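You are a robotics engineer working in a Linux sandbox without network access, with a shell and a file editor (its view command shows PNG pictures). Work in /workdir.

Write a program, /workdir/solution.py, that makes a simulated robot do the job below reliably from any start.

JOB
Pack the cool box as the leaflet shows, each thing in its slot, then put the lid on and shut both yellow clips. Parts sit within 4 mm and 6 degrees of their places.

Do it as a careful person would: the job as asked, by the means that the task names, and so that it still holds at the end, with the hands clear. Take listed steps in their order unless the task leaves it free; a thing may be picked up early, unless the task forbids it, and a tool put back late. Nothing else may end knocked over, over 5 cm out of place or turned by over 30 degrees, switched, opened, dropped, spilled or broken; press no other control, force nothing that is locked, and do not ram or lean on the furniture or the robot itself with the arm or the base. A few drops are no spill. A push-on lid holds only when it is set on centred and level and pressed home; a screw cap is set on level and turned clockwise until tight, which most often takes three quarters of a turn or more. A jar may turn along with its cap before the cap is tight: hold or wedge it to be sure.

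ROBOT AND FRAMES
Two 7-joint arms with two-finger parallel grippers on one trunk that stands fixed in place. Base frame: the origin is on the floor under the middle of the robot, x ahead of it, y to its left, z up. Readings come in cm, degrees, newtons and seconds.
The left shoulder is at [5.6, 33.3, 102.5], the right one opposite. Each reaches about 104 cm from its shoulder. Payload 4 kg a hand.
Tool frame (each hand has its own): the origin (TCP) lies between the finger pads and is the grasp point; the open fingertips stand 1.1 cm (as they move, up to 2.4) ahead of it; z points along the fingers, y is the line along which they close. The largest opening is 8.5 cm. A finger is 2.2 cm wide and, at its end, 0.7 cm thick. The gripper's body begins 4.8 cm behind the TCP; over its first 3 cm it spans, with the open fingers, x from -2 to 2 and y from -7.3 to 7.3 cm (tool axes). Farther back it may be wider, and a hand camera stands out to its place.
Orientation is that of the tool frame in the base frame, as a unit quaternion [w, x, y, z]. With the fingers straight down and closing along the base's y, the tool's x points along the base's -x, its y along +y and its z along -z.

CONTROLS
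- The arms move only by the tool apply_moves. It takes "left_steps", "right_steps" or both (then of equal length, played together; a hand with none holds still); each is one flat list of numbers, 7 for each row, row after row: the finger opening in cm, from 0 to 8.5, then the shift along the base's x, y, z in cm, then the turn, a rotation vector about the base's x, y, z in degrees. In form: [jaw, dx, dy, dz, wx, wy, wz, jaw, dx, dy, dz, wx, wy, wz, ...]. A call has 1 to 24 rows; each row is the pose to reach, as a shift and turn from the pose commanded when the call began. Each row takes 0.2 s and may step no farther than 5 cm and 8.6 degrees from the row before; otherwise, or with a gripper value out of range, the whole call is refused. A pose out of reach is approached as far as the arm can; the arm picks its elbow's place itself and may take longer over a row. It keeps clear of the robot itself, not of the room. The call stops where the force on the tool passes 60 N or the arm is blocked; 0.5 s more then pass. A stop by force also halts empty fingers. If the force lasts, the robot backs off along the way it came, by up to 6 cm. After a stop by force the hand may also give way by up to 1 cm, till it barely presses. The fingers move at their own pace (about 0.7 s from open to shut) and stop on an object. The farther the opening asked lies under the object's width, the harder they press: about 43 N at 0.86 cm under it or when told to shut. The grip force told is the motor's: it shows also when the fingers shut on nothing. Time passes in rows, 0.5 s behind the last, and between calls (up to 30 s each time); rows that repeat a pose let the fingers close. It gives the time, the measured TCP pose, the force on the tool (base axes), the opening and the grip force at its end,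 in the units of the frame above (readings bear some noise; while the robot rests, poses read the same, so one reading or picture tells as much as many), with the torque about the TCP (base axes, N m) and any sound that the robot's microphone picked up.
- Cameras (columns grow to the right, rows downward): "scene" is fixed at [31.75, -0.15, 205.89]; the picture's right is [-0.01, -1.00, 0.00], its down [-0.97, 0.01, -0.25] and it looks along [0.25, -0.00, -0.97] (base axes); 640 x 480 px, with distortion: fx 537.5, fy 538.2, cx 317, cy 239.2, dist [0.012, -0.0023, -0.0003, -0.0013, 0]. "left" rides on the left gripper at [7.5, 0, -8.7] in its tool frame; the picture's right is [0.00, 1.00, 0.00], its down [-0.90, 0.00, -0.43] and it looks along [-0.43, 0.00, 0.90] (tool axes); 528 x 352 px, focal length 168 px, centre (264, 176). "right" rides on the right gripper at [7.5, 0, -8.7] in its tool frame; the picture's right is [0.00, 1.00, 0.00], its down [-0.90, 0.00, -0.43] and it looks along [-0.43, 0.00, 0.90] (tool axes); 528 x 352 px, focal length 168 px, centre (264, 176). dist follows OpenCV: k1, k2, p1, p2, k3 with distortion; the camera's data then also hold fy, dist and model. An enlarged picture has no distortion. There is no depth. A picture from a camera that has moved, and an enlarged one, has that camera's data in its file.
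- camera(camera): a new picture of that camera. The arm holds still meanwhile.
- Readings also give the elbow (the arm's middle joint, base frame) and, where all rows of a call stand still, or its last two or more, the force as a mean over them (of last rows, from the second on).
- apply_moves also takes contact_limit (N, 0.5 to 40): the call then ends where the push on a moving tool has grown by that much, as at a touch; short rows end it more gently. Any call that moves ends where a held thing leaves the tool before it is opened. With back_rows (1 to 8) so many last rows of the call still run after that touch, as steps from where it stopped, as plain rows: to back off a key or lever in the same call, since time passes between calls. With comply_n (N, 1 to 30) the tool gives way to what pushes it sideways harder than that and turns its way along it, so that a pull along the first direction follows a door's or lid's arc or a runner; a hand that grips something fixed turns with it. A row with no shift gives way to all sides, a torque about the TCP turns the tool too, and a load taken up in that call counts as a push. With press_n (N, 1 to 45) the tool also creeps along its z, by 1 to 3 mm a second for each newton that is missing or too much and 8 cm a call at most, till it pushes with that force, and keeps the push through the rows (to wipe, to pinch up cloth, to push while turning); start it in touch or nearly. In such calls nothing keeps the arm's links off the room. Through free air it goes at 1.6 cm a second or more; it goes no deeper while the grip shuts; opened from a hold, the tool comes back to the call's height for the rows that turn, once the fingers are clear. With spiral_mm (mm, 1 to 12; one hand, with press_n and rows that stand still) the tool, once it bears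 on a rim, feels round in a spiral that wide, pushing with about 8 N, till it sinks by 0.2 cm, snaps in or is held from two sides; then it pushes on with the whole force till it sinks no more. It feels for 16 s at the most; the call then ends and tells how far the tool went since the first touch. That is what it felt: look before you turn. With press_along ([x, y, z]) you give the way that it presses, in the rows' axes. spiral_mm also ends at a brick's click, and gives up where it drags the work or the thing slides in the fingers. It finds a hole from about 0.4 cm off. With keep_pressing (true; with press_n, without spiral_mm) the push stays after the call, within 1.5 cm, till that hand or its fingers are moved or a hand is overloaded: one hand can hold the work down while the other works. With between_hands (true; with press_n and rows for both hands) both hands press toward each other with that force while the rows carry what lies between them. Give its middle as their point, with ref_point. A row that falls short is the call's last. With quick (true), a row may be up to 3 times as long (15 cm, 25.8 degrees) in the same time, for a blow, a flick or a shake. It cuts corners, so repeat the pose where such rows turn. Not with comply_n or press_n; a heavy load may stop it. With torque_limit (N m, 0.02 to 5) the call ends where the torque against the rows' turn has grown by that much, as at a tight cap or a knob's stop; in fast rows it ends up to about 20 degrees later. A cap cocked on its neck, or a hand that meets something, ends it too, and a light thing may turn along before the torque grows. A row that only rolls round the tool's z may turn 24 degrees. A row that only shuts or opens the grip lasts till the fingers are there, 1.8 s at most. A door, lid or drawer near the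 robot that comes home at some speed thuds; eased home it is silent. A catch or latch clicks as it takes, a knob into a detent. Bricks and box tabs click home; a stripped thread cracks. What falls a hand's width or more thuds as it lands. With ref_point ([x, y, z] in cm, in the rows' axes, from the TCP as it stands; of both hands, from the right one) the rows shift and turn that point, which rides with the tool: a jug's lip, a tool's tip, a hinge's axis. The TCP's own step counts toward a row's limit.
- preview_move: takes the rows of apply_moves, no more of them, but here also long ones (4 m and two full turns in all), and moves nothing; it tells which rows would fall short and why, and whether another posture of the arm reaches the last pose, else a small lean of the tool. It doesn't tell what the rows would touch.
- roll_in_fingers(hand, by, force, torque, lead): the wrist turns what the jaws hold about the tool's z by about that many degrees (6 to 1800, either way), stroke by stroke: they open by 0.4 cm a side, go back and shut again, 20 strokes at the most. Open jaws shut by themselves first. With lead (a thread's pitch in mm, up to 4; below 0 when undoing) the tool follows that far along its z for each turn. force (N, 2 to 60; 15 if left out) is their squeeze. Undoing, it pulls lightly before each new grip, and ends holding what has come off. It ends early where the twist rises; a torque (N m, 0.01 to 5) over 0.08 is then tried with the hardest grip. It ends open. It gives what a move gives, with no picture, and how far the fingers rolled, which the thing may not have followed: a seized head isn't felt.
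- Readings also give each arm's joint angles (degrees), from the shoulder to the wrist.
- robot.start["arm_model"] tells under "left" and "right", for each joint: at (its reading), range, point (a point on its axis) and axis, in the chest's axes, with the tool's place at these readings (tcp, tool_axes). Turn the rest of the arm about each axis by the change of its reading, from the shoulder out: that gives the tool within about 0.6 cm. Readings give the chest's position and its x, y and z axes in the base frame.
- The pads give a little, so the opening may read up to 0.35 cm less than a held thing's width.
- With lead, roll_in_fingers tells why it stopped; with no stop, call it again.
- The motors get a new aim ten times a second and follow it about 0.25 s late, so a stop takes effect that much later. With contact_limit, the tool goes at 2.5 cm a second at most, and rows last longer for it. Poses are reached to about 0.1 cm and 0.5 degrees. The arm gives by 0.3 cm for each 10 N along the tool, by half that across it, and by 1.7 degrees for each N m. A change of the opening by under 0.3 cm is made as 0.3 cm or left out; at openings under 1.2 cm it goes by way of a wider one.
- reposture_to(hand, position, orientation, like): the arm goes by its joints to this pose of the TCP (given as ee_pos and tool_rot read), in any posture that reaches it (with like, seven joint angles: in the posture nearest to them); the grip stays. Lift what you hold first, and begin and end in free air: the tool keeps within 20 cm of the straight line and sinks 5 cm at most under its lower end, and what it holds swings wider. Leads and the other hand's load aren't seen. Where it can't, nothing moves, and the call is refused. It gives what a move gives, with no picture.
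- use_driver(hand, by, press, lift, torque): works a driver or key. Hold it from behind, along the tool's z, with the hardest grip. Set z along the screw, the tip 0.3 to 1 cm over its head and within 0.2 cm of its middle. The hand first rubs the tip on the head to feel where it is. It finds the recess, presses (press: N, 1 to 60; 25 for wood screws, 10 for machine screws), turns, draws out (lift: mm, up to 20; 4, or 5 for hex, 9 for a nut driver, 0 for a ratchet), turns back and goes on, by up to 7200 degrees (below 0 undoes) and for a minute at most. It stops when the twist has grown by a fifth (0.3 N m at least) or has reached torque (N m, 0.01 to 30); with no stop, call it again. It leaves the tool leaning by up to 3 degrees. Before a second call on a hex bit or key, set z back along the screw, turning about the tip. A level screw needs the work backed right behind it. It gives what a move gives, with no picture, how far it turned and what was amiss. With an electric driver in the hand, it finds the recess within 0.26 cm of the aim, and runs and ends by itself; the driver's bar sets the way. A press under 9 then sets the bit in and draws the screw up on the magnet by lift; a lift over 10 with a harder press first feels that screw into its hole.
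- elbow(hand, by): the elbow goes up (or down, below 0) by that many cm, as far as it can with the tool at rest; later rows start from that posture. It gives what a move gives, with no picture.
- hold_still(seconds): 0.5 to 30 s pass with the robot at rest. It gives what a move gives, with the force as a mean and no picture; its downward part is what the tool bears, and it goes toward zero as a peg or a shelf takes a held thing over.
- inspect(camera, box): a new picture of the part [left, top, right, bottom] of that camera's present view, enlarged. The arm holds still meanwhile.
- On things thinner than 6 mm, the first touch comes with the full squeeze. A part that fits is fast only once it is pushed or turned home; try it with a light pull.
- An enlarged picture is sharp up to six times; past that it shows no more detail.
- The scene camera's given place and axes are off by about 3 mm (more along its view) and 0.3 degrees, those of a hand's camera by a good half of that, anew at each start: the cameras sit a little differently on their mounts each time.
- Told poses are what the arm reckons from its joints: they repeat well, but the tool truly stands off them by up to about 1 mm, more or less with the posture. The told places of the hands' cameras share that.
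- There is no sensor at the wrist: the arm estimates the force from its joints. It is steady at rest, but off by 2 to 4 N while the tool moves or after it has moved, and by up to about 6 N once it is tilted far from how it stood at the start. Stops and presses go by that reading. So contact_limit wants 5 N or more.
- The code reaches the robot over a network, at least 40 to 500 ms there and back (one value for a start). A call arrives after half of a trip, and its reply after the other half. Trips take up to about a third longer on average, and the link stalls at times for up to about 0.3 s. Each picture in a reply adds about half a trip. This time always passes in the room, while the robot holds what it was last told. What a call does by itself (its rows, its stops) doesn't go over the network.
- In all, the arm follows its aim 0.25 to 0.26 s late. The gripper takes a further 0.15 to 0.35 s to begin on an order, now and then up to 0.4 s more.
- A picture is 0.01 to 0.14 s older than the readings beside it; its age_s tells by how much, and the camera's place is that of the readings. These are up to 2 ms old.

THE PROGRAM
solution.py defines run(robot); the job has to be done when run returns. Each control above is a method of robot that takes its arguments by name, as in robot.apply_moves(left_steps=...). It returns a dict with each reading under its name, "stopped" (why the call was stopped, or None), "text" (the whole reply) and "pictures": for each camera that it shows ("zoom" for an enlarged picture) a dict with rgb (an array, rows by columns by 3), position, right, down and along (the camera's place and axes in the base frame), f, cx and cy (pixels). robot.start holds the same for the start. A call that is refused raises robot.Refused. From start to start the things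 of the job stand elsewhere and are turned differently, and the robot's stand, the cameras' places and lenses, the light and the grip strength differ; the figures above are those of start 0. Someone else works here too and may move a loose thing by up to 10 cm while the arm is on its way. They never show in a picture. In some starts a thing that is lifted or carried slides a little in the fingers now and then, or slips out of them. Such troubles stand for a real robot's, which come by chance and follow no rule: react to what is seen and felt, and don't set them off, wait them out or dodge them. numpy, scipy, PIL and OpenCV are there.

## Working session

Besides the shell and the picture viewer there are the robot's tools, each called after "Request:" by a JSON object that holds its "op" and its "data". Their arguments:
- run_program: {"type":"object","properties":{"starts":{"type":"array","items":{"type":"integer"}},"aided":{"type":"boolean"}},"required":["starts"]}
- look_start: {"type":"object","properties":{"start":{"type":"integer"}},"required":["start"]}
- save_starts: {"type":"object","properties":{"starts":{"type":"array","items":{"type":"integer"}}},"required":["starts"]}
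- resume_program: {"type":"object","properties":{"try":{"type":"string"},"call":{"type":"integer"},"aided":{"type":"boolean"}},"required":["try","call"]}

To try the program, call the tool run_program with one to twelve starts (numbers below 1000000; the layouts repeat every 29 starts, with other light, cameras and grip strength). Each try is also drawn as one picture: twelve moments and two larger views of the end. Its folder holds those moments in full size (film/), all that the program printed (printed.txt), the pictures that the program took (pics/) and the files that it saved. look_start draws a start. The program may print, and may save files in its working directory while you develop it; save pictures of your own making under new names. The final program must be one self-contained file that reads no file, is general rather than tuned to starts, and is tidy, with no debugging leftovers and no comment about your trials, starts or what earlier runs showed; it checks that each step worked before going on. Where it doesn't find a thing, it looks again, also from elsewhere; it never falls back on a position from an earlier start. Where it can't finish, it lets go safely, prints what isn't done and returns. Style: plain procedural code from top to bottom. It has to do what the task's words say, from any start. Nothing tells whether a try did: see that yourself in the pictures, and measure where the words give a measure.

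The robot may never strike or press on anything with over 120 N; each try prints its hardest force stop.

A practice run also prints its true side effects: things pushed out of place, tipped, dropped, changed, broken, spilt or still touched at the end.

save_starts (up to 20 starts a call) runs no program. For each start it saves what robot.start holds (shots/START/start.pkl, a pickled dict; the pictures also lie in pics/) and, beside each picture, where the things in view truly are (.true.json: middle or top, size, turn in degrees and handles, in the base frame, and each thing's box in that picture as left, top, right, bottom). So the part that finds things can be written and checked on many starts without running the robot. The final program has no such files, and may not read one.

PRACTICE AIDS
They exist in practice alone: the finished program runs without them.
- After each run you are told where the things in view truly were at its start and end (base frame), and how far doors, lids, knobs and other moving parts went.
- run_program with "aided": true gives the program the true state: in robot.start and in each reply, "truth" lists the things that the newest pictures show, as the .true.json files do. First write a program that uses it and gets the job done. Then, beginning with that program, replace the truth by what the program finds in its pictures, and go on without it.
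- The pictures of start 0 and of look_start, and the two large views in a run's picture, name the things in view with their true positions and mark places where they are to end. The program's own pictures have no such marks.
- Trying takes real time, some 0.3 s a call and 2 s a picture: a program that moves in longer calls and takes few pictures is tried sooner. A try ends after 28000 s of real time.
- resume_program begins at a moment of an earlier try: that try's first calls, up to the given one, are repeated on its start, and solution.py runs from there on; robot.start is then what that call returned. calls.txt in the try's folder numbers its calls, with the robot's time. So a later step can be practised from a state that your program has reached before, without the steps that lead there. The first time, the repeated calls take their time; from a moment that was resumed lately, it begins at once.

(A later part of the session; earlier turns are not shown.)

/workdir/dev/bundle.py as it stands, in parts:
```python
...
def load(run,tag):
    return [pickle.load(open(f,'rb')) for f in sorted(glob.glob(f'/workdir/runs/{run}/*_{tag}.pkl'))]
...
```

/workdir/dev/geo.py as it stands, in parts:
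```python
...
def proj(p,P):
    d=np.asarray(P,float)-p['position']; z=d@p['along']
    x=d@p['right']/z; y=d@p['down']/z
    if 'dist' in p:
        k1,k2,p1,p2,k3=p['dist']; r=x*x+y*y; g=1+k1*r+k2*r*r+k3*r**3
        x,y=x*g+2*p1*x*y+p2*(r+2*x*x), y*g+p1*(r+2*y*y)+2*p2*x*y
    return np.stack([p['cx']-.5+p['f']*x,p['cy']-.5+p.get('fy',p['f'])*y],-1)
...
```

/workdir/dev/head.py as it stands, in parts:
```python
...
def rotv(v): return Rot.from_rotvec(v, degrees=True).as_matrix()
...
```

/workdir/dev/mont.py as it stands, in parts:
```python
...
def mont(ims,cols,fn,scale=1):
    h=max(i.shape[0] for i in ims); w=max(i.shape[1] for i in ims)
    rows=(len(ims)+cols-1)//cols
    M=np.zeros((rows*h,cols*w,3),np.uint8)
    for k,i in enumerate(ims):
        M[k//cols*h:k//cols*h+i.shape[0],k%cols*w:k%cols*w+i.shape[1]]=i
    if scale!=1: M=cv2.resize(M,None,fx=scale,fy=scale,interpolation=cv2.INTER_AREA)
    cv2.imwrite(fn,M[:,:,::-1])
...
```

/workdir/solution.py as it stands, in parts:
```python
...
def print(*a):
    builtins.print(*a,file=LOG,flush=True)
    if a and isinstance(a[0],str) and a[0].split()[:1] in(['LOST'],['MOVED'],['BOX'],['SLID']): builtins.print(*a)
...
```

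View /workdir/dev/m1.png

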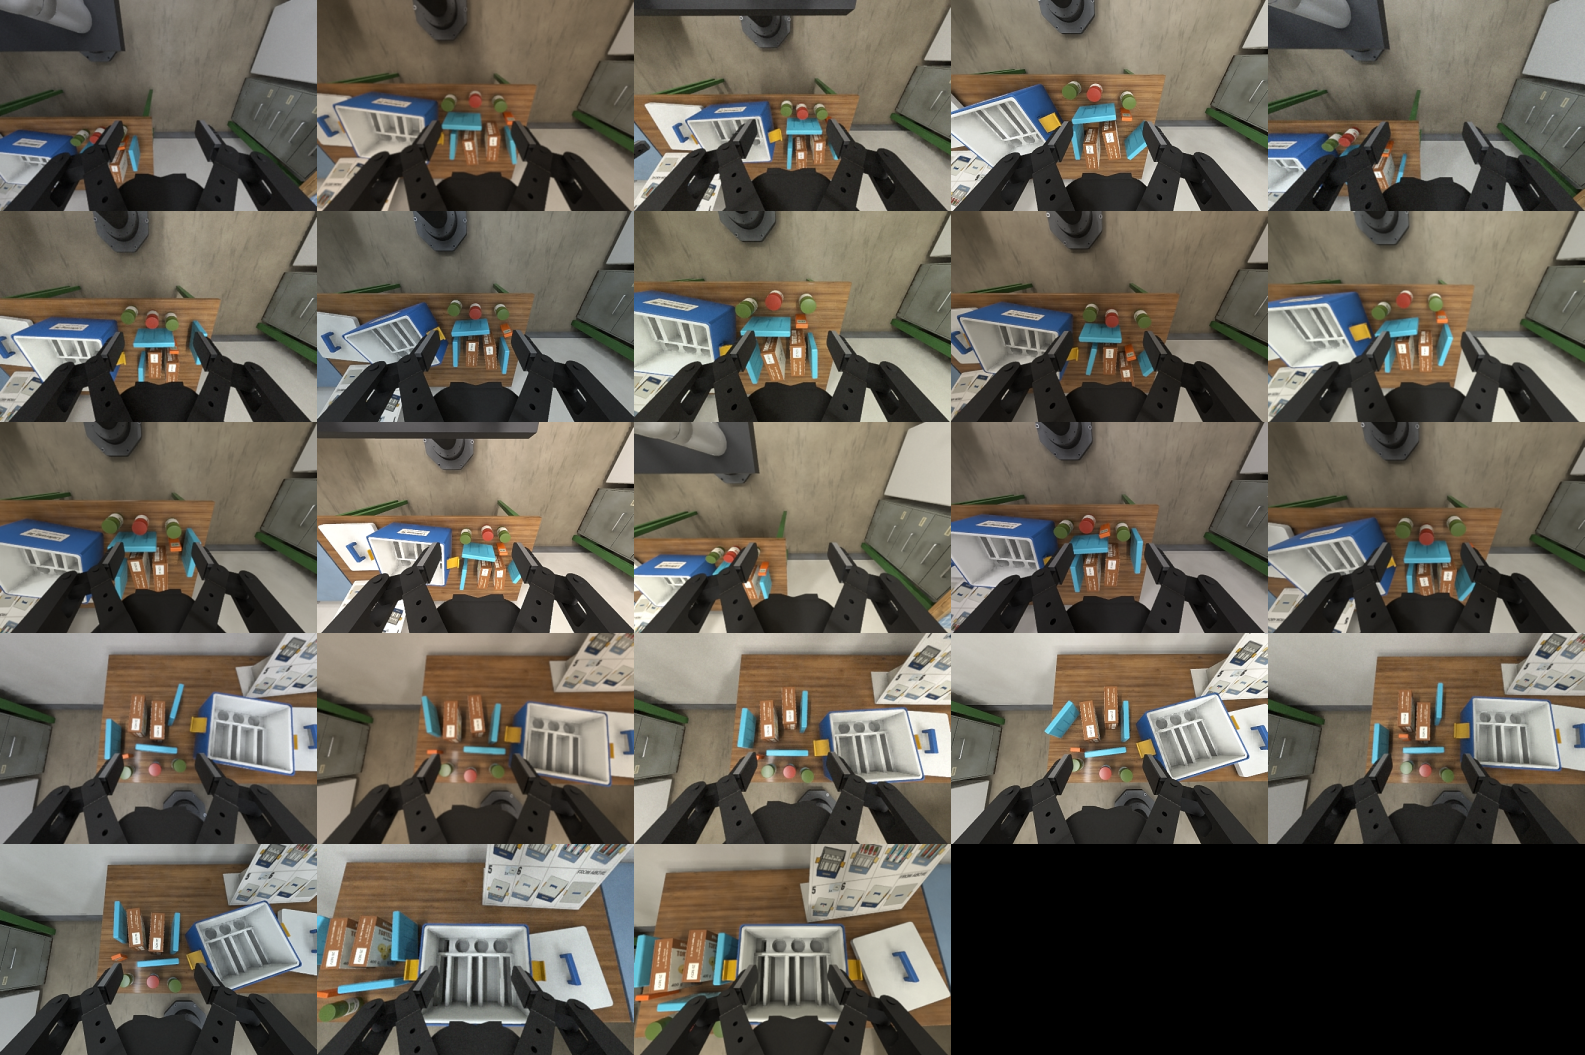

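```bash
cd /workdir; cat > dev/f1_move.py <<'E'
"""Pack the cool box as its leaflet shows, put the lid on and shut both clips.

Lengths are in cm, angles in degrees, poses are 4 x 4 matrices in the base frame.
A thing's own x runs along its length, its y across it and its z up. The box's own x points
to its row of jars and its origin lies on the floor of the room, under its middle.
"""
import cv2
import numpy as np
from scipy.ndimage import map_coordinates
from scipy.optimize import least_squares
from scipy.spatial.transform import Rotation

TABLE, FLOOR, RIM = 74.0, 75.8, 88.0    # heights of the table, the box's floor and its rim
EASY_POSTURE = np.array([0, 45, 0, 70, 0, 50, 0.0])
PARKED = {"left": (38, 52, 112), "right": (40, -45, 112)}

now = {}    # the robot, its last readings, the openings asked for and the cameras' corrections


class Trouble(Exception):
    """A step did not work."""


# ---------------------------------------------------------------- poses

def frame(place=(0, 0, 0), turn=(0, 0, 0)):
    pose = np.eye(4)
    pose[:3, :3] = Rotation.from_rotvec(turn, degrees=True).as_matrix()
    pose[:3, 3] = place
    return pose


def upright(x, y, z, heading=0.0):
    return frame((x, y, z), (0, 0, heading))


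def tool(place, heading, pitch):
    """A tool pose: fingers down, leaning by pitch toward heading, the camera on that side."""
    return upright(*place, heading) @ frame(turn=(0, -pitch, 0)) @ np.diag([1.0, -1, -1, 1])


def at_height(pose, z):
    return frame((0, 0, z - pose[2, 3])) @ pose


def carry(pose, points):
    return np.asarray(points, float) @ pose[:3, :3].T + pose[:3, 3]


def inverse(pose):
    return np.linalg.inv(pose)


def turn_of(pose):
    return Rotation.from_matrix(pose[:3, :3]).as_rotvec(degrees=True)


def heading_of(pose):
    return np.degrees(np.arctan2(pose[1, 0], pose[0, 0]))


def tilt_of(pose):
    return np.degrees(np.arccos(np.clip(pose[2, 2], -1, 1)))


def apart(a, b):
    return np.linalg.norm(a[:3, 3] - b[:3, 3])


def unit(vectors):
    return vectors / np.maximum(np.linalg.norm(vectors, axis=-1, keepdims=True), 1e-9)


# ---------------------------------------------------------------- the arms

def reading(hand, name):
    return now["readings"][hand + "_" + name]


def tool_pose(hand):
    w, x, y, z = reading(hand, "tool_rot")
    return frame(reading(hand, "ee_pos"), Rotation.from_quat([x, y, z, w]).as_rotvec(degrees=True))


def arm_at(hand, angles):
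    """The tool's pose, and a point and the direction of each joint's axis, at these angles."""
    model = now["robot"].start["arm_model"][hand]
    axes, points = unit(np.array(model["axis"])), np.array(model["point"])
    turns = Rotation.from_rotvec(axes * (angles - model["at"])[:, None], degrees=True).as_matrix()
    link = np.eye(4)
    link[:3, :3] = np.transpose(now["robot"].start["chest axes"])
    link[:3, 3] = now["robot"].start["chest position"]
    for i, turn in enumerate(turns):
        step = np.eye(4)
        step[:3, :3], step[:3, 3] = turn, points[i] - turn @ points[i]
        points[i], axes[i] = carry(link, points[i]), link[:3, :3] @ axes[i]
        link = link @ step
    end = np.eye(4)
    end[:3, :3], end[:3, 3] = np.transpose(model["tool_axes"]), model["tcp"]
    return link @ end, points, axes


def posture_for(hand, goal):
    """Joint angles near the easy posture that reach this pose, or None."""
    low, high = np.transpose(now["robot"].start["arm_model"][hand]["range"])
    angles = EASY_POSTURE
    for step in range(60):
        pose, points, axes = arm_at(hand, angles)
        miss = np.r_[goal[:3, 3] - pose[:3, 3], 30 * np.radians(turn_of(goal @ inverse(pose)))]
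        slope = np.vstack([np.cross(axes, pose[:3, 3] - points).T, 30 * axes.T])
        change = np.degrees(slope.T @ np.linalg.solve(slope @ slope.T + 4 * np.eye(6), miss))
        if step < 40:
            change += 0.2 * (np.eye(7) - np.linalg.pinv(slope) @ slope) @ (EASY_POSTURE - angles)
        angles = np.clip(angles + change * 15 / max(15, np.abs(change).max()), low + 2, high - 2)
    return angles if np.linalg.norm(miss) < 0.3 else None


def in_reach(hand, pose):
    shoulder = (6, 33 if hand == "left" else -33, 102.5)
    return 28 < np.linalg.norm(carry(pose, (0, 0, -31)) - shoulder) < 71.8


def rows_to(hand, goal, step):
    """Rows that go straight to goal, gently at both ends, by at most step cm a row."""
    start = tool_pose(hand)
    whole = np.r_[goal[:3, 3] - start[:3, 3], turn_of(goal @ inverse(start))]
    count = int(1.5 * max(np.linalg.norm(whole[:3]) / step, np.linalg.norm(whole[3:]) / 8)) + 1
    part = np.arange(1, count + 1) / count
    return np.outer(part * part * (3 - 2 * part), whole)


def play(hand, rows, **limits):
    steps = np.column_stack([np.full(len(rows), now["opening"][hand]), rows])
    now["readings"] = now["robot"].apply_moves(**{hand + "_steps": steps.ravel().tolist()}, **limits)
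    return not now["readings"]["stopped"]


def move(hand, goal, step=4.0, **limits):
    """Go straight to goal. False if the move was stopped or fell short."""
    rows = rows_to(hand, goal, step)
    while len(rows) > 24:
        if not play(hand, rows[:24], **limits):
            return False
        rows = rows[24:] - rows[23]
    return play(hand, rows, **limits) and apart(tool_pose(hand), goal) < 1


def move_exactly(hand, goal, step=4.0, **limits):
    if not move(hand, goal, step, **limits):
        return False
    for _ in range(2):
        if apart(tool_pose(hand), goal) > 0.04 and not move(hand, goal):
            return False
    return True


def set_opening(hand, opening):
    now["opening"][hand] = float(np.clip(opening, 0, 8.5))
    return play(hand, np.zeros((5, 6)))


def swing(hand, goal):
    """Go to goal by the joints, high over the table, and end in an easy posture."""
    angles = posture_for(hand, goal)
    if angles is None:
        return False
    x, y, z, w = Rotation.from_matrix(goal[:3, :3]).as_quat().tolist()
    try:
        now["readings"] = now["robot"].reposture_to(
            hand=hand, position=goal[:3, 3].tolist(), orientation=[w, x, y, z], like=angles.tolist())
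    except now["robot"].Refused:
        return move(hand, goal)
    return not now["readings"]["stopped"]


def park(hand):
    swing(hand, tool(PARKED[hand], 0, 20))

E
cat > dev/log.py <<'E'

# ---- development logging
import pickle, sys, os, time, traceback
_N=[0]; _T0=time.time()
def log(*a):
    with open('log.txt','a') as f: print(f"[{now['readings']['clock']:.0f}]",*a,file=f)
def keep(tag,pic,reply=None):
    _N[0]+=1; d={k:v for k,v in pic.items() if k in('position','right','down','along','f','cx','cy','rgb','hand','dist','fy')}
    d['tools']={h:tool_pose(h) for h in('left','right')}; d['jaws']={h:reading(h,'gripper_width') for h in('left','right')}
    if reply is not None and 'truth' in reply: d['truth']=reply['truth'] if isinstance(reply['truth'],list) else reply['truth']['things']
    pickle.dump(d,open(f'{_N[0]:03d}_{tag}.pkl','wb'))
E
cat > dev/exp.py <<'E'
def camera_over(cam,heading,pitch):
    T=tool(cam,heading,pitch); return T@frame((-7.5,0,8.7))
def shot(h,tag,box=None):
    robot=now['robot']
    r=robot.camera(camera=h) if box is None else robot.inspect(camera=h,box=box)
    p=r['pictures'][h if box is None else 'zoom']; p['hand']=h; keep(tag,p,r); return r['truth']
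def run(robot):
    now.update(robot=robot,readings=robot.start,opening={'left':8.5,'right':8.5})
    park('right')
    for k,(c,hd,p) in enumerate([((64,46,122),0,12),((66,32,122),0,12),((64,16,122),0,12),((63,-2,120),-10,15)]):
        ok=(swing if k==0 else move)('left',camera_over(c,hd,p)); log(ok,reading('left','joint angles'))
        tr=shot('left','survey',[66,0,462,264])
    tr=tr if isinstance(tr,list) else tr['things']
    b=[t for t in tr if t['name']=='cool box'][0]; B=upright(*b['centre'][:2],0,b['yaw']+90)
    for c,hd,p in [((0,5,110),-90,28),((-4,0,110),40,32),((-4,0,106),0,32)]:
        ok=move('left',B@camera_over(c,hd,p)); log(ok,reading('left','joint angles')); shot('left','box')
    park('left')
    ok=swing('right',camera_over((64,-38,120),0,15)); log(ok,reading('right','joint angles')); shot('right','lid',[66,0,462,264])
    for c,hd,p in [((-5,-3,112),0,32),((0,-5,110),90,30)]:
        ok=move('right',B@camera_over(c,hd,p)); log(ok,reading('right','joint angles')); shot('right','box')
E
cat dev/f1_move.py dev/log.py dev/exp.py > solution.py
```

```text
(no output)
```

Request:
{"op": "run_program", "data": {"starts": [29,30,32,35,36,38,39,42], "aided": true}}

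```text
start 29: the program ran to its end; ended at 48 s after 23 calls; force stops 0; side effects: none; picture: runs/017_start29/film.png
truly, at the start (base frame, cm): cool box middle [70.1, -5.1, 81.0], turned -100.0 degrees; ice pack middle [83.6, 20.7, 79.5], turned -106.0 degrees; ice pack middle [67.5, 47.8, 79.5], turned -87.0 degrees; ice pack middle [63.7, 29.0, 79.5], turned -5.0 degrees; tortelloni pack middle [75.3, 28.6, 79.5], turned -92.0 degrees; tortelloni pack middle [78.1, 37.2, 79.5], turned -93.0 degrees; basil pesto jar middle [57.1, 19.6, 78.0], turned -84.0 degrees; tomato pesto jar middle [55.5, 29.6, 78.0], turned -109.0 degrees; basil pesto jar middle [54.2, 41.4, 78.0], turned -63.0 degrees; temperature logger middle [60.5, 42.1, 78.4], turned -165.0 degrees; cool box lid middle [70.0, -41.5, 77.2], turned 0.0 degrees; cool box right clip middle [67.0, -23.0, 84.6], turned to 115.0 degrees (shut 0.0, open 115.0); cool box left clip middle [73.3, 12.8, 84.6], turned to 115.0 degrees (shut 0.0, open 115.0)
truly, at the end (base frame, cm): cool box middle [70.1, -5.1, 81.0], turned -100.0 degrees; ice pack middle [83.6, 20.7, 79.5], turned -106.0 degrees; ice pack middle [67.5, 47.8, 79.5], turned -87.0 degrees; ice pack middle [63.7, 29.0, 79.5], turned -5.0 degrees; tortelloni pack middle [75.3, 28.6, 79.5], turned -92.0 degrees; tortelloni pack middle [78.1, 37.2, 79.5], turned -93.0 degrees; basil pesto jar middle [57.1, 19.6, 78.0], turned -84.0 degrees; tomato pesto jar middle [55.5, 29.6, 78.0], turned -109.0 degrees; basil pesto jar middle [54.2, 41.4, 78.0], turned -63.0 degrees; temperature logger middle [60.5, 42.1, 78.4], turned -165.0 degrees; cool box lid middle [70.0, -41.5, 77.2], turned 0.0 degrees; cool box right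 clip middle [67.0, -23.0, 84.6], turned to 115.0 degrees (shut 0.0, open 115.0); cool box left clip middle [73.3, 12.8, 84.6], turned to 115.0 degrees (shut 0.0, open 115.0); leaflet middle [103.0, -36.7, 87.3], turned -83.0 degrees
truly, parts that move: cool box right clip turns from 0 (shut) to 115 (open) degrees: 115 at the start, 115 to 115 on the way, 115 at the end; cool box left clip turns from 0 (shut) to 115 (open) degrees: 115 at the start, 115 to 115 on the way, 115 at the end

start 30: the program ran to its end; ended at 52 s after 23 calls; force stops 0; side effects: none; picture: runs/017_start30/film.png
truly, at the start (base frame, cm): cool box middle [66.6, -3.9, 81.0], turned -99.0 degrees; ice pack middle [74.5, 20.1, 79.5], turned -98.0 degrees; ice pack middle [77.7, 48.3, 79.5], turned -77.0 degrees; ice pack middle [63.2, 24.9, 79.5], turned -3.0 degrees; tortelloni pack middle [78.1, 28.2, 79.5], turned -84.0 degrees; tortelloni pack middle [75.4, 38.5, 79.5], turned -89.0 degrees; basil pesto jar middle [54.9, 19.3, 78.0], turned -105.0 degrees; tomato pesto jar middle [53.2, 30.3, 78.0], turned -98.0 degrees; basil pesto jar middle [55.2, 40.5, 78.0], turned -100.0 degrees; temperature logger middle [62.4, 45.8, 78.4], turned -179.0 degrees; cool box lid middle [67.5, -40.0, 77.2], turned -5.0 degrees; cool box right clip middle [63.8, -21.8, 84.6], turned to 115.0 degrees (shut 0.0, open 115.0); cool box left clip middle [69.4, 14.0, 84.6], turned to 115.0 degrees (shut 0.0, open 115.0)
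truly, at the end (base frame, cm): cool box middle [66.6, -3.9, 81.0], turned -99.0 degrees; ice pack middle [74.5, 20.1, 79.5], turned -98.0 degrees; ice pack middle [77.7, 48.3, 79.5], turned -77.0 degrees; ice pack middle [63.2, 24.9, 79.5], turned -3.0 degrees; tortelloni pack middle [78.1, 28.2, 79.5], turned -84.0 degrees; tortelloni pack middle [75.4, 38.5, 79.5], turned -89.0 degrees; basil pesto jar middle [54.9, 19.3, 78.0], turned -105.0 degrees; tomato pesto jar middle [53.2, 30.3, 78.0], turned -98.0 degrees; basil pesto jar middle [55.2, 40.5, 78.0], turned -100.0 degrees; temperature logger middle [62.4, 45.8, 78.4], turned -179.0 degrees; cool box lid middle [67.5, -40.0, 77.2], turned -5.0 degrees; cool box right clip middle [63.8, -21.8, 84.6], turned to 115.0 degrees (shut 0.0, open 115.0); cool box left clip middle [69.4, 14.0, 84.6], turned to 115.0 degrees (shut 0.0, open 115.0)
truly, parts that move: cool box right clip turns from 0 (shut) to 115 (open) degrees: 115 at the start, 115 to 115 on the way, 115 at the end; cool box left clip turns from 0 (shut) to 115 (open) degrees: 115 at the start, 115 to 115 on the way, 115 at the end

start 32: the program ran to its end; ended at 50 s after 23 calls; force stops 0; side effects: none; picture: runs/017_start32/film.png
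truly, at the start (base frame, cm): cool box middle [68.3, -3.2, 81.0], turned -75.0 degrees; ice pack middle [75.4, 21.0, 79.5], turned -90.0 degrees; ice pack middle [76.6, 48.1, 79.5], turned -124.0 degrees; ice pack middle [62.3, 29.4, 79.5], turned 7.0 degrees; tortelloni pack middle [81.8, 27.1, 79.5], turned -89.0 degrees; tortelloni pack middle [75.2, 36.1, 79.5], turned -81.0 degrees; basil pesto jar middle [53.1, 21.2, 78.0], turned -85.0 degrees; tomato pesto jar middle [54.0, 29.6, 78.0], turned -83.0 degrees; basil pesto jar middle [57.2, 42.2, 78.0], turned -94.0 degrees; temperature logger middle [63.4, 41.7, 78.4], turned 177.0 degrees; cool box lid middle [68.4, -41.4, 77.2], turned 13.0 degrees; cool box left clip middle [63.4, 14.2, 84.6], turned to 115.0 degrees (shut 0.0, open 115.0); cool box right clip middle [73.1, -20.7, 84.6], turned to 115.0 degrees (shut 0.0, open 115.0)
truly, at the end (base frame, cm): cool box middle [68.3, -3.2, 81.0], turned -75.0 degrees; ice pack middle [75.4, 21.0, 79.5], turned -90.0 degrees; ice pack middle [76.6, 48.1, 79.5], turned -124.0 degrees; ice pack middle [62.3, 29.4, 79.5], turned 7.0 degrees; tortelloni pack middle [81.8, 27.1, 79.5], turned -89.0 degrees; tortelloni pack middle [75.2, 36.1, 79.5], turned -81.0 degrees; basil pesto jar middle [53.1, 21.2, 78.0], turned -85.0 degrees; tomato pesto jar middle [54.0, 29.6, 78.0], turned -83.0 degrees; basil pesto jar middle [57.2, 42.2, 78.0], turned -94.0 degrees; temperature logger middle [63.4, 41.7, 78.4], turned 177.0 degrees; cool box lid middle [68.4, -41.4, 77.2], turned 13.0 degrees; cool box right clip middle [73.1, -20.7, 84.6], turned to 115.0 degrees (shut 0.0, open 115.0); cool box left clip middle [63.4, 14.2, 84.6], turned to 115.0 degrees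 (shut 0.0, open 115.0); leaflet middle [99.2, -39.1, 87.3], turned -88.0 degrees
truly, parts that move: cool box left clip turns from 0 (shut) to 115 (open) degrees: 115 at the start, 115 to 115 on the way, 115 at the end; cool box right clip turns from 0 (shut) to 115 (open) degrees: 115 at the start, 115 to 115 on the way, 115 at the end

start 35: the program ran to its end; ended at 48 s after 23 calls; force stops 0; side effects: none; picture: runs/017_start35/film.png
truly, at the start (base frame, cm): cool box middle [68.8, -3.0, 81.0], turned -72.0 degrees; ice pack middle [74.6, 20.9, 79.5], turned -95.0 degrees; ice pack middle [79.9, 45.2, 79.5], turned -88.0 degrees; ice pack middle [62.2, 28.3, 79.5], turned 5.0 degrees; tortelloni pack middle [74.3, 28.7, 79.5], turned -93.0 degrees; tortelloni pack middle [76.4, 37.6, 79.5], turned -83.0 degrees; basil pesto jar middle [53.3, 21.6, 78.0], turned -92.0 degrees; tomato pesto jar middle [54.8, 30.4, 78.0], turned -94.0 degrees; basil pesto jar middle [55.1, 41.8, 78.0], turned -73.0 degrees; temperature logger middle [64.7, 45.2, 78.4], turned -160.0 degrees; cool box lid middle [72.1, -43.5, 77.2], turned -10.0 degrees; cool box left clip middle [63.2, 14.2, 84.6], turned to 115.0 degrees (shut 0.0, open 115.0); cool box right clip middle [74.5, -20.3, 84.6], turned to 115.0 degrees (shut 0.0, open 115.0)
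truly, at the end (base frame, cm): cool box middle [68.8, -3.0, 81.0], turned -72.0 degrees; ice pack middle [74.6, 20.9, 79.5], turned -95.0 degrees; ice pack middle [79.9, 45.2, 79.5], turned -88.0 degrees; ice pack middle [62.2, 28.3, 79.5], turned 5.0 degrees; tortelloni pack middle [74.3, 28.7, 79.5], turned -93.0 degrees; tortelloni pack middle [76.4, 37.6, 79.5], turned -83.0 degrees; basil pesto jar middle [53.3, 21.6, 78.0], turned -92.0 degrees; tomato pesto jar middle [54.8, 30.4, 78.0], turned -94.0 degrees; basil pesto jar middle [55.1, 41.8, 78.0], turned -73.0 degrees; temperature logger middle [64.7, 45.2, 78.4], turned -160.0 degrees; cool box lid middle [72.1, -43.5, 77.2], turned -10.0 degrees; cool box right clip middle [74.5, -20.3, 84.6], turned to 115.0 degrees (shut 0.0, open 115.0); cool box left clip middle [63.2, 14.2, 84.6], turned to 115.0 degrees (shut 0.0, open 115.0); leaflet middle [102.9, -29.3, 87.3], turned -87.0 degrees
truly, parts that move: cool box left clip turns from 0 (shut) to 115 (open) degrees: 115 at the start, 115 to 115 on the way, 115 at the end; cool box right clip turns from 0 (shut) to 115 (open) degrees: 115 at the start, 115 to 115 on the way, 115 at the end

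start 36: the program ran to its end; ended at 55 s after 23 calls; force stops 0; side effects: none; picture: runs/017_start36/film.png
truly, at the start (base frame, cm): cool box middle [67.0, -3.6, 81.0], turned -102.0 degrees; ice pack middle [81.1, 19.2, 79.5], turned -85.0 degrees; ice pack middle [77.6, 44.6, 79.5], turned -84.0 degrees; ice pack middle [63.1, 27.4, 79.5], turned -1.0 degrees; tortelloni pack middle [78.9, 28.6, 79.5], turned -81.0 degrees; tortelloni pack middle [75.9, 38.1, 79.5], turned -88.0 degrees; basil pesto jar middle [56.4, 20.3, 78.0], turned -80.0 degrees; tomato pesto jar middle [53.7, 30.2, 78.0], turned -83.0 degrees; basil pesto jar middle [54.8, 41.1, 78.0], turned -76.0 degrees; temperature logger middle [61.5, 39.3, 78.4], turned 179.0 degrees; cool box lid middle [68.3, -40.5, 77.2], turned 12.0 degrees; cool box left clip middle [70.9, 14.1, 84.6], turned to 115.0 degrees (shut 0.0, open 115.0); cool box right clip middle [63.1, -21.3, 84.6], turned to 115.0 degrees (shut 0.0, open 115.0)
truly, at the end (base frame, cm): cool box middle [67.0, -3.6, 81.0], turned -102.0 degrees; ice pack middle [81.1, 19.2, 79.5], turned -85.0 degrees; ice pack middle [77.6, 44.6, 79.5], turned -84.0 degrees; ice pack middle [63.1, 27.4, 79.5], turned -1.0 degrees; tortelloni pack middle [78.9, 28.6, 79.5], turned -81.0 degrees; tortelloni pack middle [75.9, 38.1, 79.5], turned -88.0 degrees; basil pesto jar middle [56.4, 20.3, 78.0], turned -80.0 degrees; tomato pesto jar middle [53.7, 30.2, 78.0], turned -83.0 degrees; basil pesto jar middle [54.8, 41.1, 78.0], turned -76.0 degrees; temperature logger middle [61.5, 39.3, 78.4], turned 179.0 degrees; cool box lid middle [68.3, -40.5, 77.2], turned 12.0 degrees; cool box right clip middle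 [63.1, -21.3, 84.6], turned to 115.0 degrees (shut 0.0, open 115.0); cool box left clip middle [70.9, 14.1, 84.6], turned to 115.0 degrees (shut 0.0, open 115.0)
truly, parts that move: cool box left clip turns from 0 (shut) to 115 (open) degrees: 115 at the start, 115 to 115 on the way, 115 at the end; cool box right clip turns from 0 (shut) to 115 (open) degrees: 115 at the start, 115 to 115 on the way, 115 at the end

start 38: the program ran to its end; ended at 55 s after 23 calls; force stops 0; side effects: none; picture: runs/017_start38/film.png
truly, at the start (base frame, cm): cool box middle [65.5, -4.1, 81.0], turned -85.0 degrees; ice pack middle [78.4, 21.0, 79.5], turned -98.0 degrees; ice pack middle [73.9, 45.8, 79.5], turned -101.0 degrees; ice pack middle [64.8, 26.5, 79.5], turned 8.0 degrees; tortelloni pack middle [76.6, 28.6, 79.5], turned -89.0 degrees; tortelloni pack middle [77.8, 37.7, 79.5], turned -89.0 degrees; basil pesto jar middle [57.7, 20.1, 78.0], turned -78.0 degrees; tomato pesto jar middle [52.9, 29.8, 78.0], turned -89.0 degrees; basil pesto jar middle [54.1, 41.4, 78.0], turned -113.0 degrees; temperature logger middle [60.2, 44.0, 78.4], turned -180.0 degrees; cool box lid middle [70.9, -42.4, 77.2], turned 16.0 degrees; cool box left clip middle [63.9, 13.9, 84.6], turned to 115.0 degrees (shut 0.0, open 115.0); cool box right clip middle [67.1, -22.2, 84.6], turned to 115.0 degrees (shut 0.0, open 115.0)
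truly, at the end (base frame, cm): cool box middle [65.5, -4.1, 81.0], turned -85.0 degrees; ice pack middle [78.4, 21.0, 79.5], turned -98.0 degrees; ice pack middle [73.9, 45.8, 79.5], turned -101.0 degrees; ice pack middle [64.8, 26.5, 79.5], turned 8.0 degrees; tortelloni pack middle [76.6, 28.6, 79.5], turned -89.0 degrees; tortelloni pack middle [77.8, 37.7, 79.5], turned -89.0 degrees; basil pesto jar middle [57.7, 20.1, 78.0], turned -78.0 degrees; tomato pesto jar middle [52.9, 29.8, 78.0], turned -89.0 degrees; basil pesto jar middle [54.1, 41.4, 78.0], turned -113.0 degrees; temperature logger middle [60.2, 44.0, 78.4], turned -180.0 degrees; cool box lid middle [70.9, -42.4, 77.2], turned 16.0 degrees; cool box right clip middle [67.1, -22.2, 84.6], turned to 115.0 degrees (shut 0.0, open 115.0); cool box left clip middle [63.9, 13.9, 84.6], turned to 115.0 degrees (shut 0.0, open 115.0); leaflet middle [104.2, -29.0, 87.3], turned -83.0 degrees
truly, parts that move: cool box left clip turns from 0 (shut) to 115 (open) degrees: 115 at the start, 115 to 115 on the way, 115 at the end; cool box right clip turns from 0 (shut) to 115 (open) degrees: 115 at the start, 115 to 115 on the way, 115 at the end

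start 39: the program ran to its end; ended at 55 s after 22 calls; force stops 0; side effects: none; picture: runs/017_start39/film.png
truly, at the start (base frame, cm): cool box middle [71.0, -4.1, 81.0], turned -102.0 degrees; ice pack middle [83.0, 19.5, 79.5], turned -97.0 degrees; ice pack middle [67.2, 48.7, 79.5], turned -92.0 degrees; ice pack middle [62.0, 27.6, 79.5], turned 1.0 degrees; tortelloni pack middle [74.3, 28.9, 79.5], turned -84.0 degrees; tortelloni pack middle [76.1, 37.3, 79.5], turned -87.0 degrees; basil pesto jar middle [55.2, 20.3, 78.0], turned -86.0 degrees; tomato pesto jar middle [55.7, 30.1, 78.0], turned -93.0 degrees; basil pesto jar middle [57.2, 41.6, 78.0], turned -99.0 degrees; temperature logger middle [63.7, 42.6, 78.4], turned -176.0 degrees; cool box lid middle [67.5, -43.3, 77.2], turned 3.0 degrees; cool box right clip middle [67.1, -21.8, 84.6], turned to 115.0 degrees (shut 0.0, open 115.0); cool box left clip middle [74.9, 13.6, 84.6], turned to 115.0 degrees (shut 0.0, open 115.0)
truly, at the end (base frame, cm): cool box middle [71.0, -4.1, 81.0], turned -102.0 degrees; ice pack middle [83.0, 19.5, 79.5], turned -97.0 degrees; ice pack middle [67.2, 48.7, 79.5], turned -92.0 degrees; ice pack middle [62.0, 27.6, 79.5], turned 1.0 degrees; tortelloni pack middle [74.3, 28.9, 79.5], turned -84.0 degrees; basil pesto jar middle [55.2, 20.3, 78.0], turned -86.0 degrees; tomato pesto jar middle [55.7, 30.1, 78.0], turned -93.0 degrees; basil pesto jar middle [57.2, 41.6, 78.0], turned -99.0 degrees; temperature logger middle [63.7, 42.6, 78.4], turned -176.0 degrees; cool box lid middle [67.5, -43.3, 77.2], turned 3.0 degrees; cool box right clip middle [67.1, -21.8, 84.6], turned to 115.0 degrees (shut 0.0, open 115.0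); cool box left clip middle [74.9, 13.6, 84.6], turned to 115.0 degrees (shut 0.0, open 115.0); leaflet middle [102.6, -25.8, 87.3], turned -88.0 degrees
truly, parts that move: cool box right clip turns from 0 (shut) to 115 (open) degrees: 115 at the start, 115 to 115 on the way, 115 at the end; cool box left clip turns from 0 (shut) to 115 (open) degrees: 115 at the start, 115 to 115 on the way, 115 at the end

start 42: the program ran to its end; ended at 52 s after 23 calls; force stops 0; side effects: none; picture: runs/017_start42/film.png
truly, at the start (base frame, cm): cool box middle [66.3, -2.6, 81.0], turned -96.0 degrees; ice pack middle [78.6, 22.3, 79.5], turned -91.0 degrees; ice pack middle [66.4, 48.4, 79.5], turned -87.0 degrees; ice pack middle [62.7, 28.7, 79.5], turned 4.0 degrees; tortelloni pack middle [77.8, 29.6, 79.5], turned -89.0 degrees; tortelloni pack middle [74.2, 38.1, 79.5], turned -94.0 degrees; basil pesto jar middle [56.6, 19.3, 78.0], turned -88.0 degrees; tomato pesto jar middle [54.4, 28.9, 78.0], turned -93.0 degrees; basil pesto jar middle [57.9, 42.5, 78.0], turned -87.0 degrees; temperature logger middle [57.3, 35.5, 78.4], turned -161.0 degrees; cool box lid middle [71.6, -39.7, 77.2], turned -2.0 degrees; cool box right clip middle [64.4, -20.6, 84.6], turned to 115.0 degrees (shut 0.0, open 115.0); cool box left clip middle [68.2, 15.4, 84.6], turned to 115.0 degrees (shut 0.0, open 115.0)
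truly, at the end (base frame, cm): cool box middle [66.3, -2.6, 81.0], turned -96.0 degrees; ice pack middle [78.6, 22.3, 79.5], turned -91.0 degrees; ice pack middle [66.4, 48.4, 79.5], turned -87.0 degrees; ice pack middle [62.7, 28.7, 79.5], turned 4.0 degrees; tortelloni pack middle [77.8, 29.6, 79.5], turned -89.0 degrees; tortelloni pack middle [74.2, 38.1, 79.5], turned -94.0 degrees; basil pesto jar middle [56.6, 19.3, 78.0], turned -88.0 degrees; tomato pesto jar middle [54.4, 28.9, 78.0], turned -93.0 degrees; basil pesto jar middle [57.9, 42.5, 78.0], turned -87.0 degrees; temperature logger middle [57.3, 35.5, 78.4], turned -161.0 degrees; cool box lid middle [71.6, -39.7, 77.2], turned -2.0 degrees; cool box right clip middle [64.4, -20.6, 84.6], turned to 115.0 degrees (shut 0.0, open 115.0); cool box left clip middle [68.2, 15.4, 84.6], turned to 115.0 degrees (shut 0.0, open 115.0)
truly, parts that move: cool box right clip turns from 0 (shut) to 115 (open) degrees: 115 at the start, 115 to 115 on the way, 115 at the end; cool box left clip turns from 0 (shut) to 115 (open) degrees: 115 at the start, 115 to 115 on the way, 115 at the end
```

```bash
cd /workdir; cat runs/017_start39/log.txt; cat > dev/data.py <<'E'
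import sys,glob,pickle,json; sys.path.insert(0,'/workdir/dev')
import numpy as np
KIND={'ice pack':'ice','tortelloni pack':'pasta','basil pesto jar':'basil','tomato pesto jar':'tomato','temperature logger':'logger','cool box':'box','cool box lid':'lid'}
def pics(run,tag,hand=None):
    o=[]
    for f in sorted(glob.glob(f'/workdir/runs/{run}/*_{tag}.pkl')):
        p=pickle.load(open(f,'rb')); p.setdefault('hand','left'); p['file']=f
        if 'tool' in p:
            p['tools']={}
            for h,(t,R) in p['tool'].items():
                T=np.eye(4); T[:3,:3]=R; T[:3,3]=t; p['tools'][h]=T
            p['jaws']={'left':p['jaw'],'right':8.5}
        if hand in(None,p['hand']): o.append(p)
    return o
def truths(ps):
    T={}
    for p in ps:
        for t in p.get('truth',[]):
            if t['name'] in KIND: T[(t['name'],tuple(t['centre']))]=dict(t,kind=KIND[t['name']])
    return list(T.values())
SURVEYS=[f'017_start{k}' for k in(29,30,32,35,36,38,39,42)]
OLD=['009_start0']+[f'011_start{k}' for k in(1,2,3,5,6,8)]
E
python3 - <<'E'
import sys; sys.path.insert(0,'dev')
from data import *; from geo import *
mont([p['rgb'] for r in SURVEYS[3:4] for t in('survey','box','lid') for p in pics(r,t)][:10]+[pics(SURVEYS[k],'survey')[1]['rgb'] for k in(1,6)],3,'dev/m1.png')
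def hsv(c): 
    return cv2.cvtColor(np.float32(c)[None,None]/255,cv2.COLOR_RGB2HSV)[0,0]
for r in SURVEYS+OLD:
    ps=pics(r,'survey'); T=truths(ps); out={}
    b=[t for t in T if t['kind']=='box'][0]
    def at(p,P):
        uv=proj(p,P); 
        if not(3<uv[0]<525 and 3<uv[1]<280): return None
        u,v=uv.round().astype(int); return np.median(p['rgb'][v-1:v+2,u-1:u+2].reshape(-1,3),0)
    Bw=[c for p in ps for v in(-8,0,8) if (c:=at(p,np.array(b['centre'])+rotv([0,0,b['yaw']+90])@[12.1,v,7])) is not None]
    w=np.median(Bw,0); g=w.mean()/w
    for p in ps[:3]:
        for t in T:
            if t['kind'] in('box','lid'): continue
            P=np.array(t['centre'][:2]+[t['foot_top_z'][1]])
            if t['kind']=='pasta': P=P+rotv([0,0,t['yaw']+90])@[-1.2,0,0]
            c=at(p,P)
            if c is not None and c.max()>45: out.setdefault(t['kind'],[]).append(hsv(c*g))
        for P in [(95,40,74),(92,20,74),(90,54,74),(94,10,74),(60,55,74)]:
            c=at(p,np.array(P))
            if c is not None: out.setdefault('wood',[]).append(hsv(c*g))
    print(r[4:],w.astype(int),' '.join(f"{k} %d %.2f %.2f|"%tuple(np.median(out[k],0)) for k in('wood','pasta','logger','tomato','basil','ice') if k in out))
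E
```

```text
[15] True [-15.9, 23.0, 0.0, 65.1, -3.2, 80.3, 16.4]
[17] True [0.3, 23.3, -1.7, 64.7, 1.3, 80.0, -2.1]
[20] True [18.1, 24.9, -3.5, 62.3, 5.9, 81.6, -21.7]
[23] True [33.4, 34.6, -5.9, 51.1, 9.9, 81.2, -28.1]
[28] True [12.5, 70.5, -30.7, 2.3, 1.8, 102.6, 75.9]
[34] True [55.7, 51.6, 30.6, 48.9, 5.7, 70.1, -67.6]
[37] True [44.3, 38.7, 13.1, 79.2, 8.2, 33.5, -29.9]
[45] True [-5.8, 19.3, 0.8, 75.5, -1.8, 70.2, 7.1]
[49] True [41.5, 32.2, 8.8, 78.8, 24.2, 49.1, -59.6]
[54] True [-13.3, 55.1, -54.6, 54.7, 17.7, 68.3, 54.7]
start29 [253 247 236] wood 27 0.52 0.56| pasta 24 0.57 0.67| logger 20 0.63 0.94| tomato 6 0.57 0.74| basil 76 0.37 0.56| ice 195 0.53 0.93|
start30 [234 225 202] wood 28 0.51 0.48| pasta 24 0.57 0.62| logger 20 0.65 0.94| tomato 7 0.54 0.72| basil 81 0.38 0.49| ice 196 0.56 0.89|
start32 [215 211 202] wood 27 0.49 0.54| pasta 24 0.57 0.65| logger 21 0.69 0.98| tomato 5 0.56 0.77| basil 80 0.38 0.54| ice 195 0.54 0.93|
start35 [175 169 156] wood 28 0.52 0.35| pasta 23 0.57 0.47| logger 18 0.67 0.72| tomato 4 0.53 0.57| basil 81 0.36 0.37| ice 196 0.57 0.65|
start36 [216 206 194] wood 28 0.53 0.48| pasta 24 0.57 0.58| logger 21 0.65 0.85| tomato 5 0.52 0.66| basil 80 0.38 0.50| ice 195 0.55 0.82|
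start38 [174 166 149] wood 28 0.52 0.39| pasta 23 0.59 0.47| logger 18 0.66 0.76| tomato 5 0.56 0.54| basil 80 0.36 0.39| ice 196 0.56 0.67|
start39 [223 219 208] wood 27 0.52 0.49| pasta 24 0.55 0.67| logger 20 0.65 0.97| tomato 7 0.51 0.75| basil 80 0.36 0.53| ice 195 0.54 0.92|
start42 [173 172 164] wood 28 0.52 0.47| pasta 24 0.58 0.58| logger 19 0.64 0.89| tomato 6 0.59 0.66| basil 80 0.39 0.45| ice 194 0.55 0.81|
start0 [136 145 164] wood 28 0.55 0.44| pasta 24 0.62 0.54| logger 20 0.61 0.98| tomato 8 0.51 0.78| basil 70 0.35 0.57| ice 186 0.48 0.71|
start1 [190 185 181] wood 28 0.55 0.42| pasta 24 0.60 0.58| logger 19 0.67 0.92| tomato 7 0.44 0.74| basil 75 0.33 0.54| ice 191 0.51 0.73|
start2 [238 236 229] wood 28 0.50 0.51| pasta 24 0.57 0.66| logger 22 0.61 0.97| tomato 3 0.44 0.78| basil 86 0.27 0.65| ice 194 0.54 0.91|
start3 [238 240 241] wood 28 0.52 0.55| pasta 25 0.58 0.68| logger 23 0.58 1.00| tomato 6 0.48 0.81| basil 80 0.30 0.62| ice 192 0.52 0.90|
start5 [195 201 207] wood 29 0.53 0.53| pasta 24 0.59 0.63| logger 20 0.68 0.95| tomato 6 0.46 0.75| basil 76 0.31 0.59| ice 191 0.50 0.84|
start6 [203 214 215] wood 27 0.48 0.40| pasta 22 0.56 0.52| logger 18 0.69 0.90| tomato 1 0.41 0.70| basil 86 0.29 0.50| ice 196 0.57 0.76|
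start8 [184 180 171] wood 27 0.53 0.35| pasta 24 0.60 0.50| logger 20 0.76 0.73| tomato 6 0.52 0.57| basil 80 0.34 0.42| ice 194 0.55 0.68|
```

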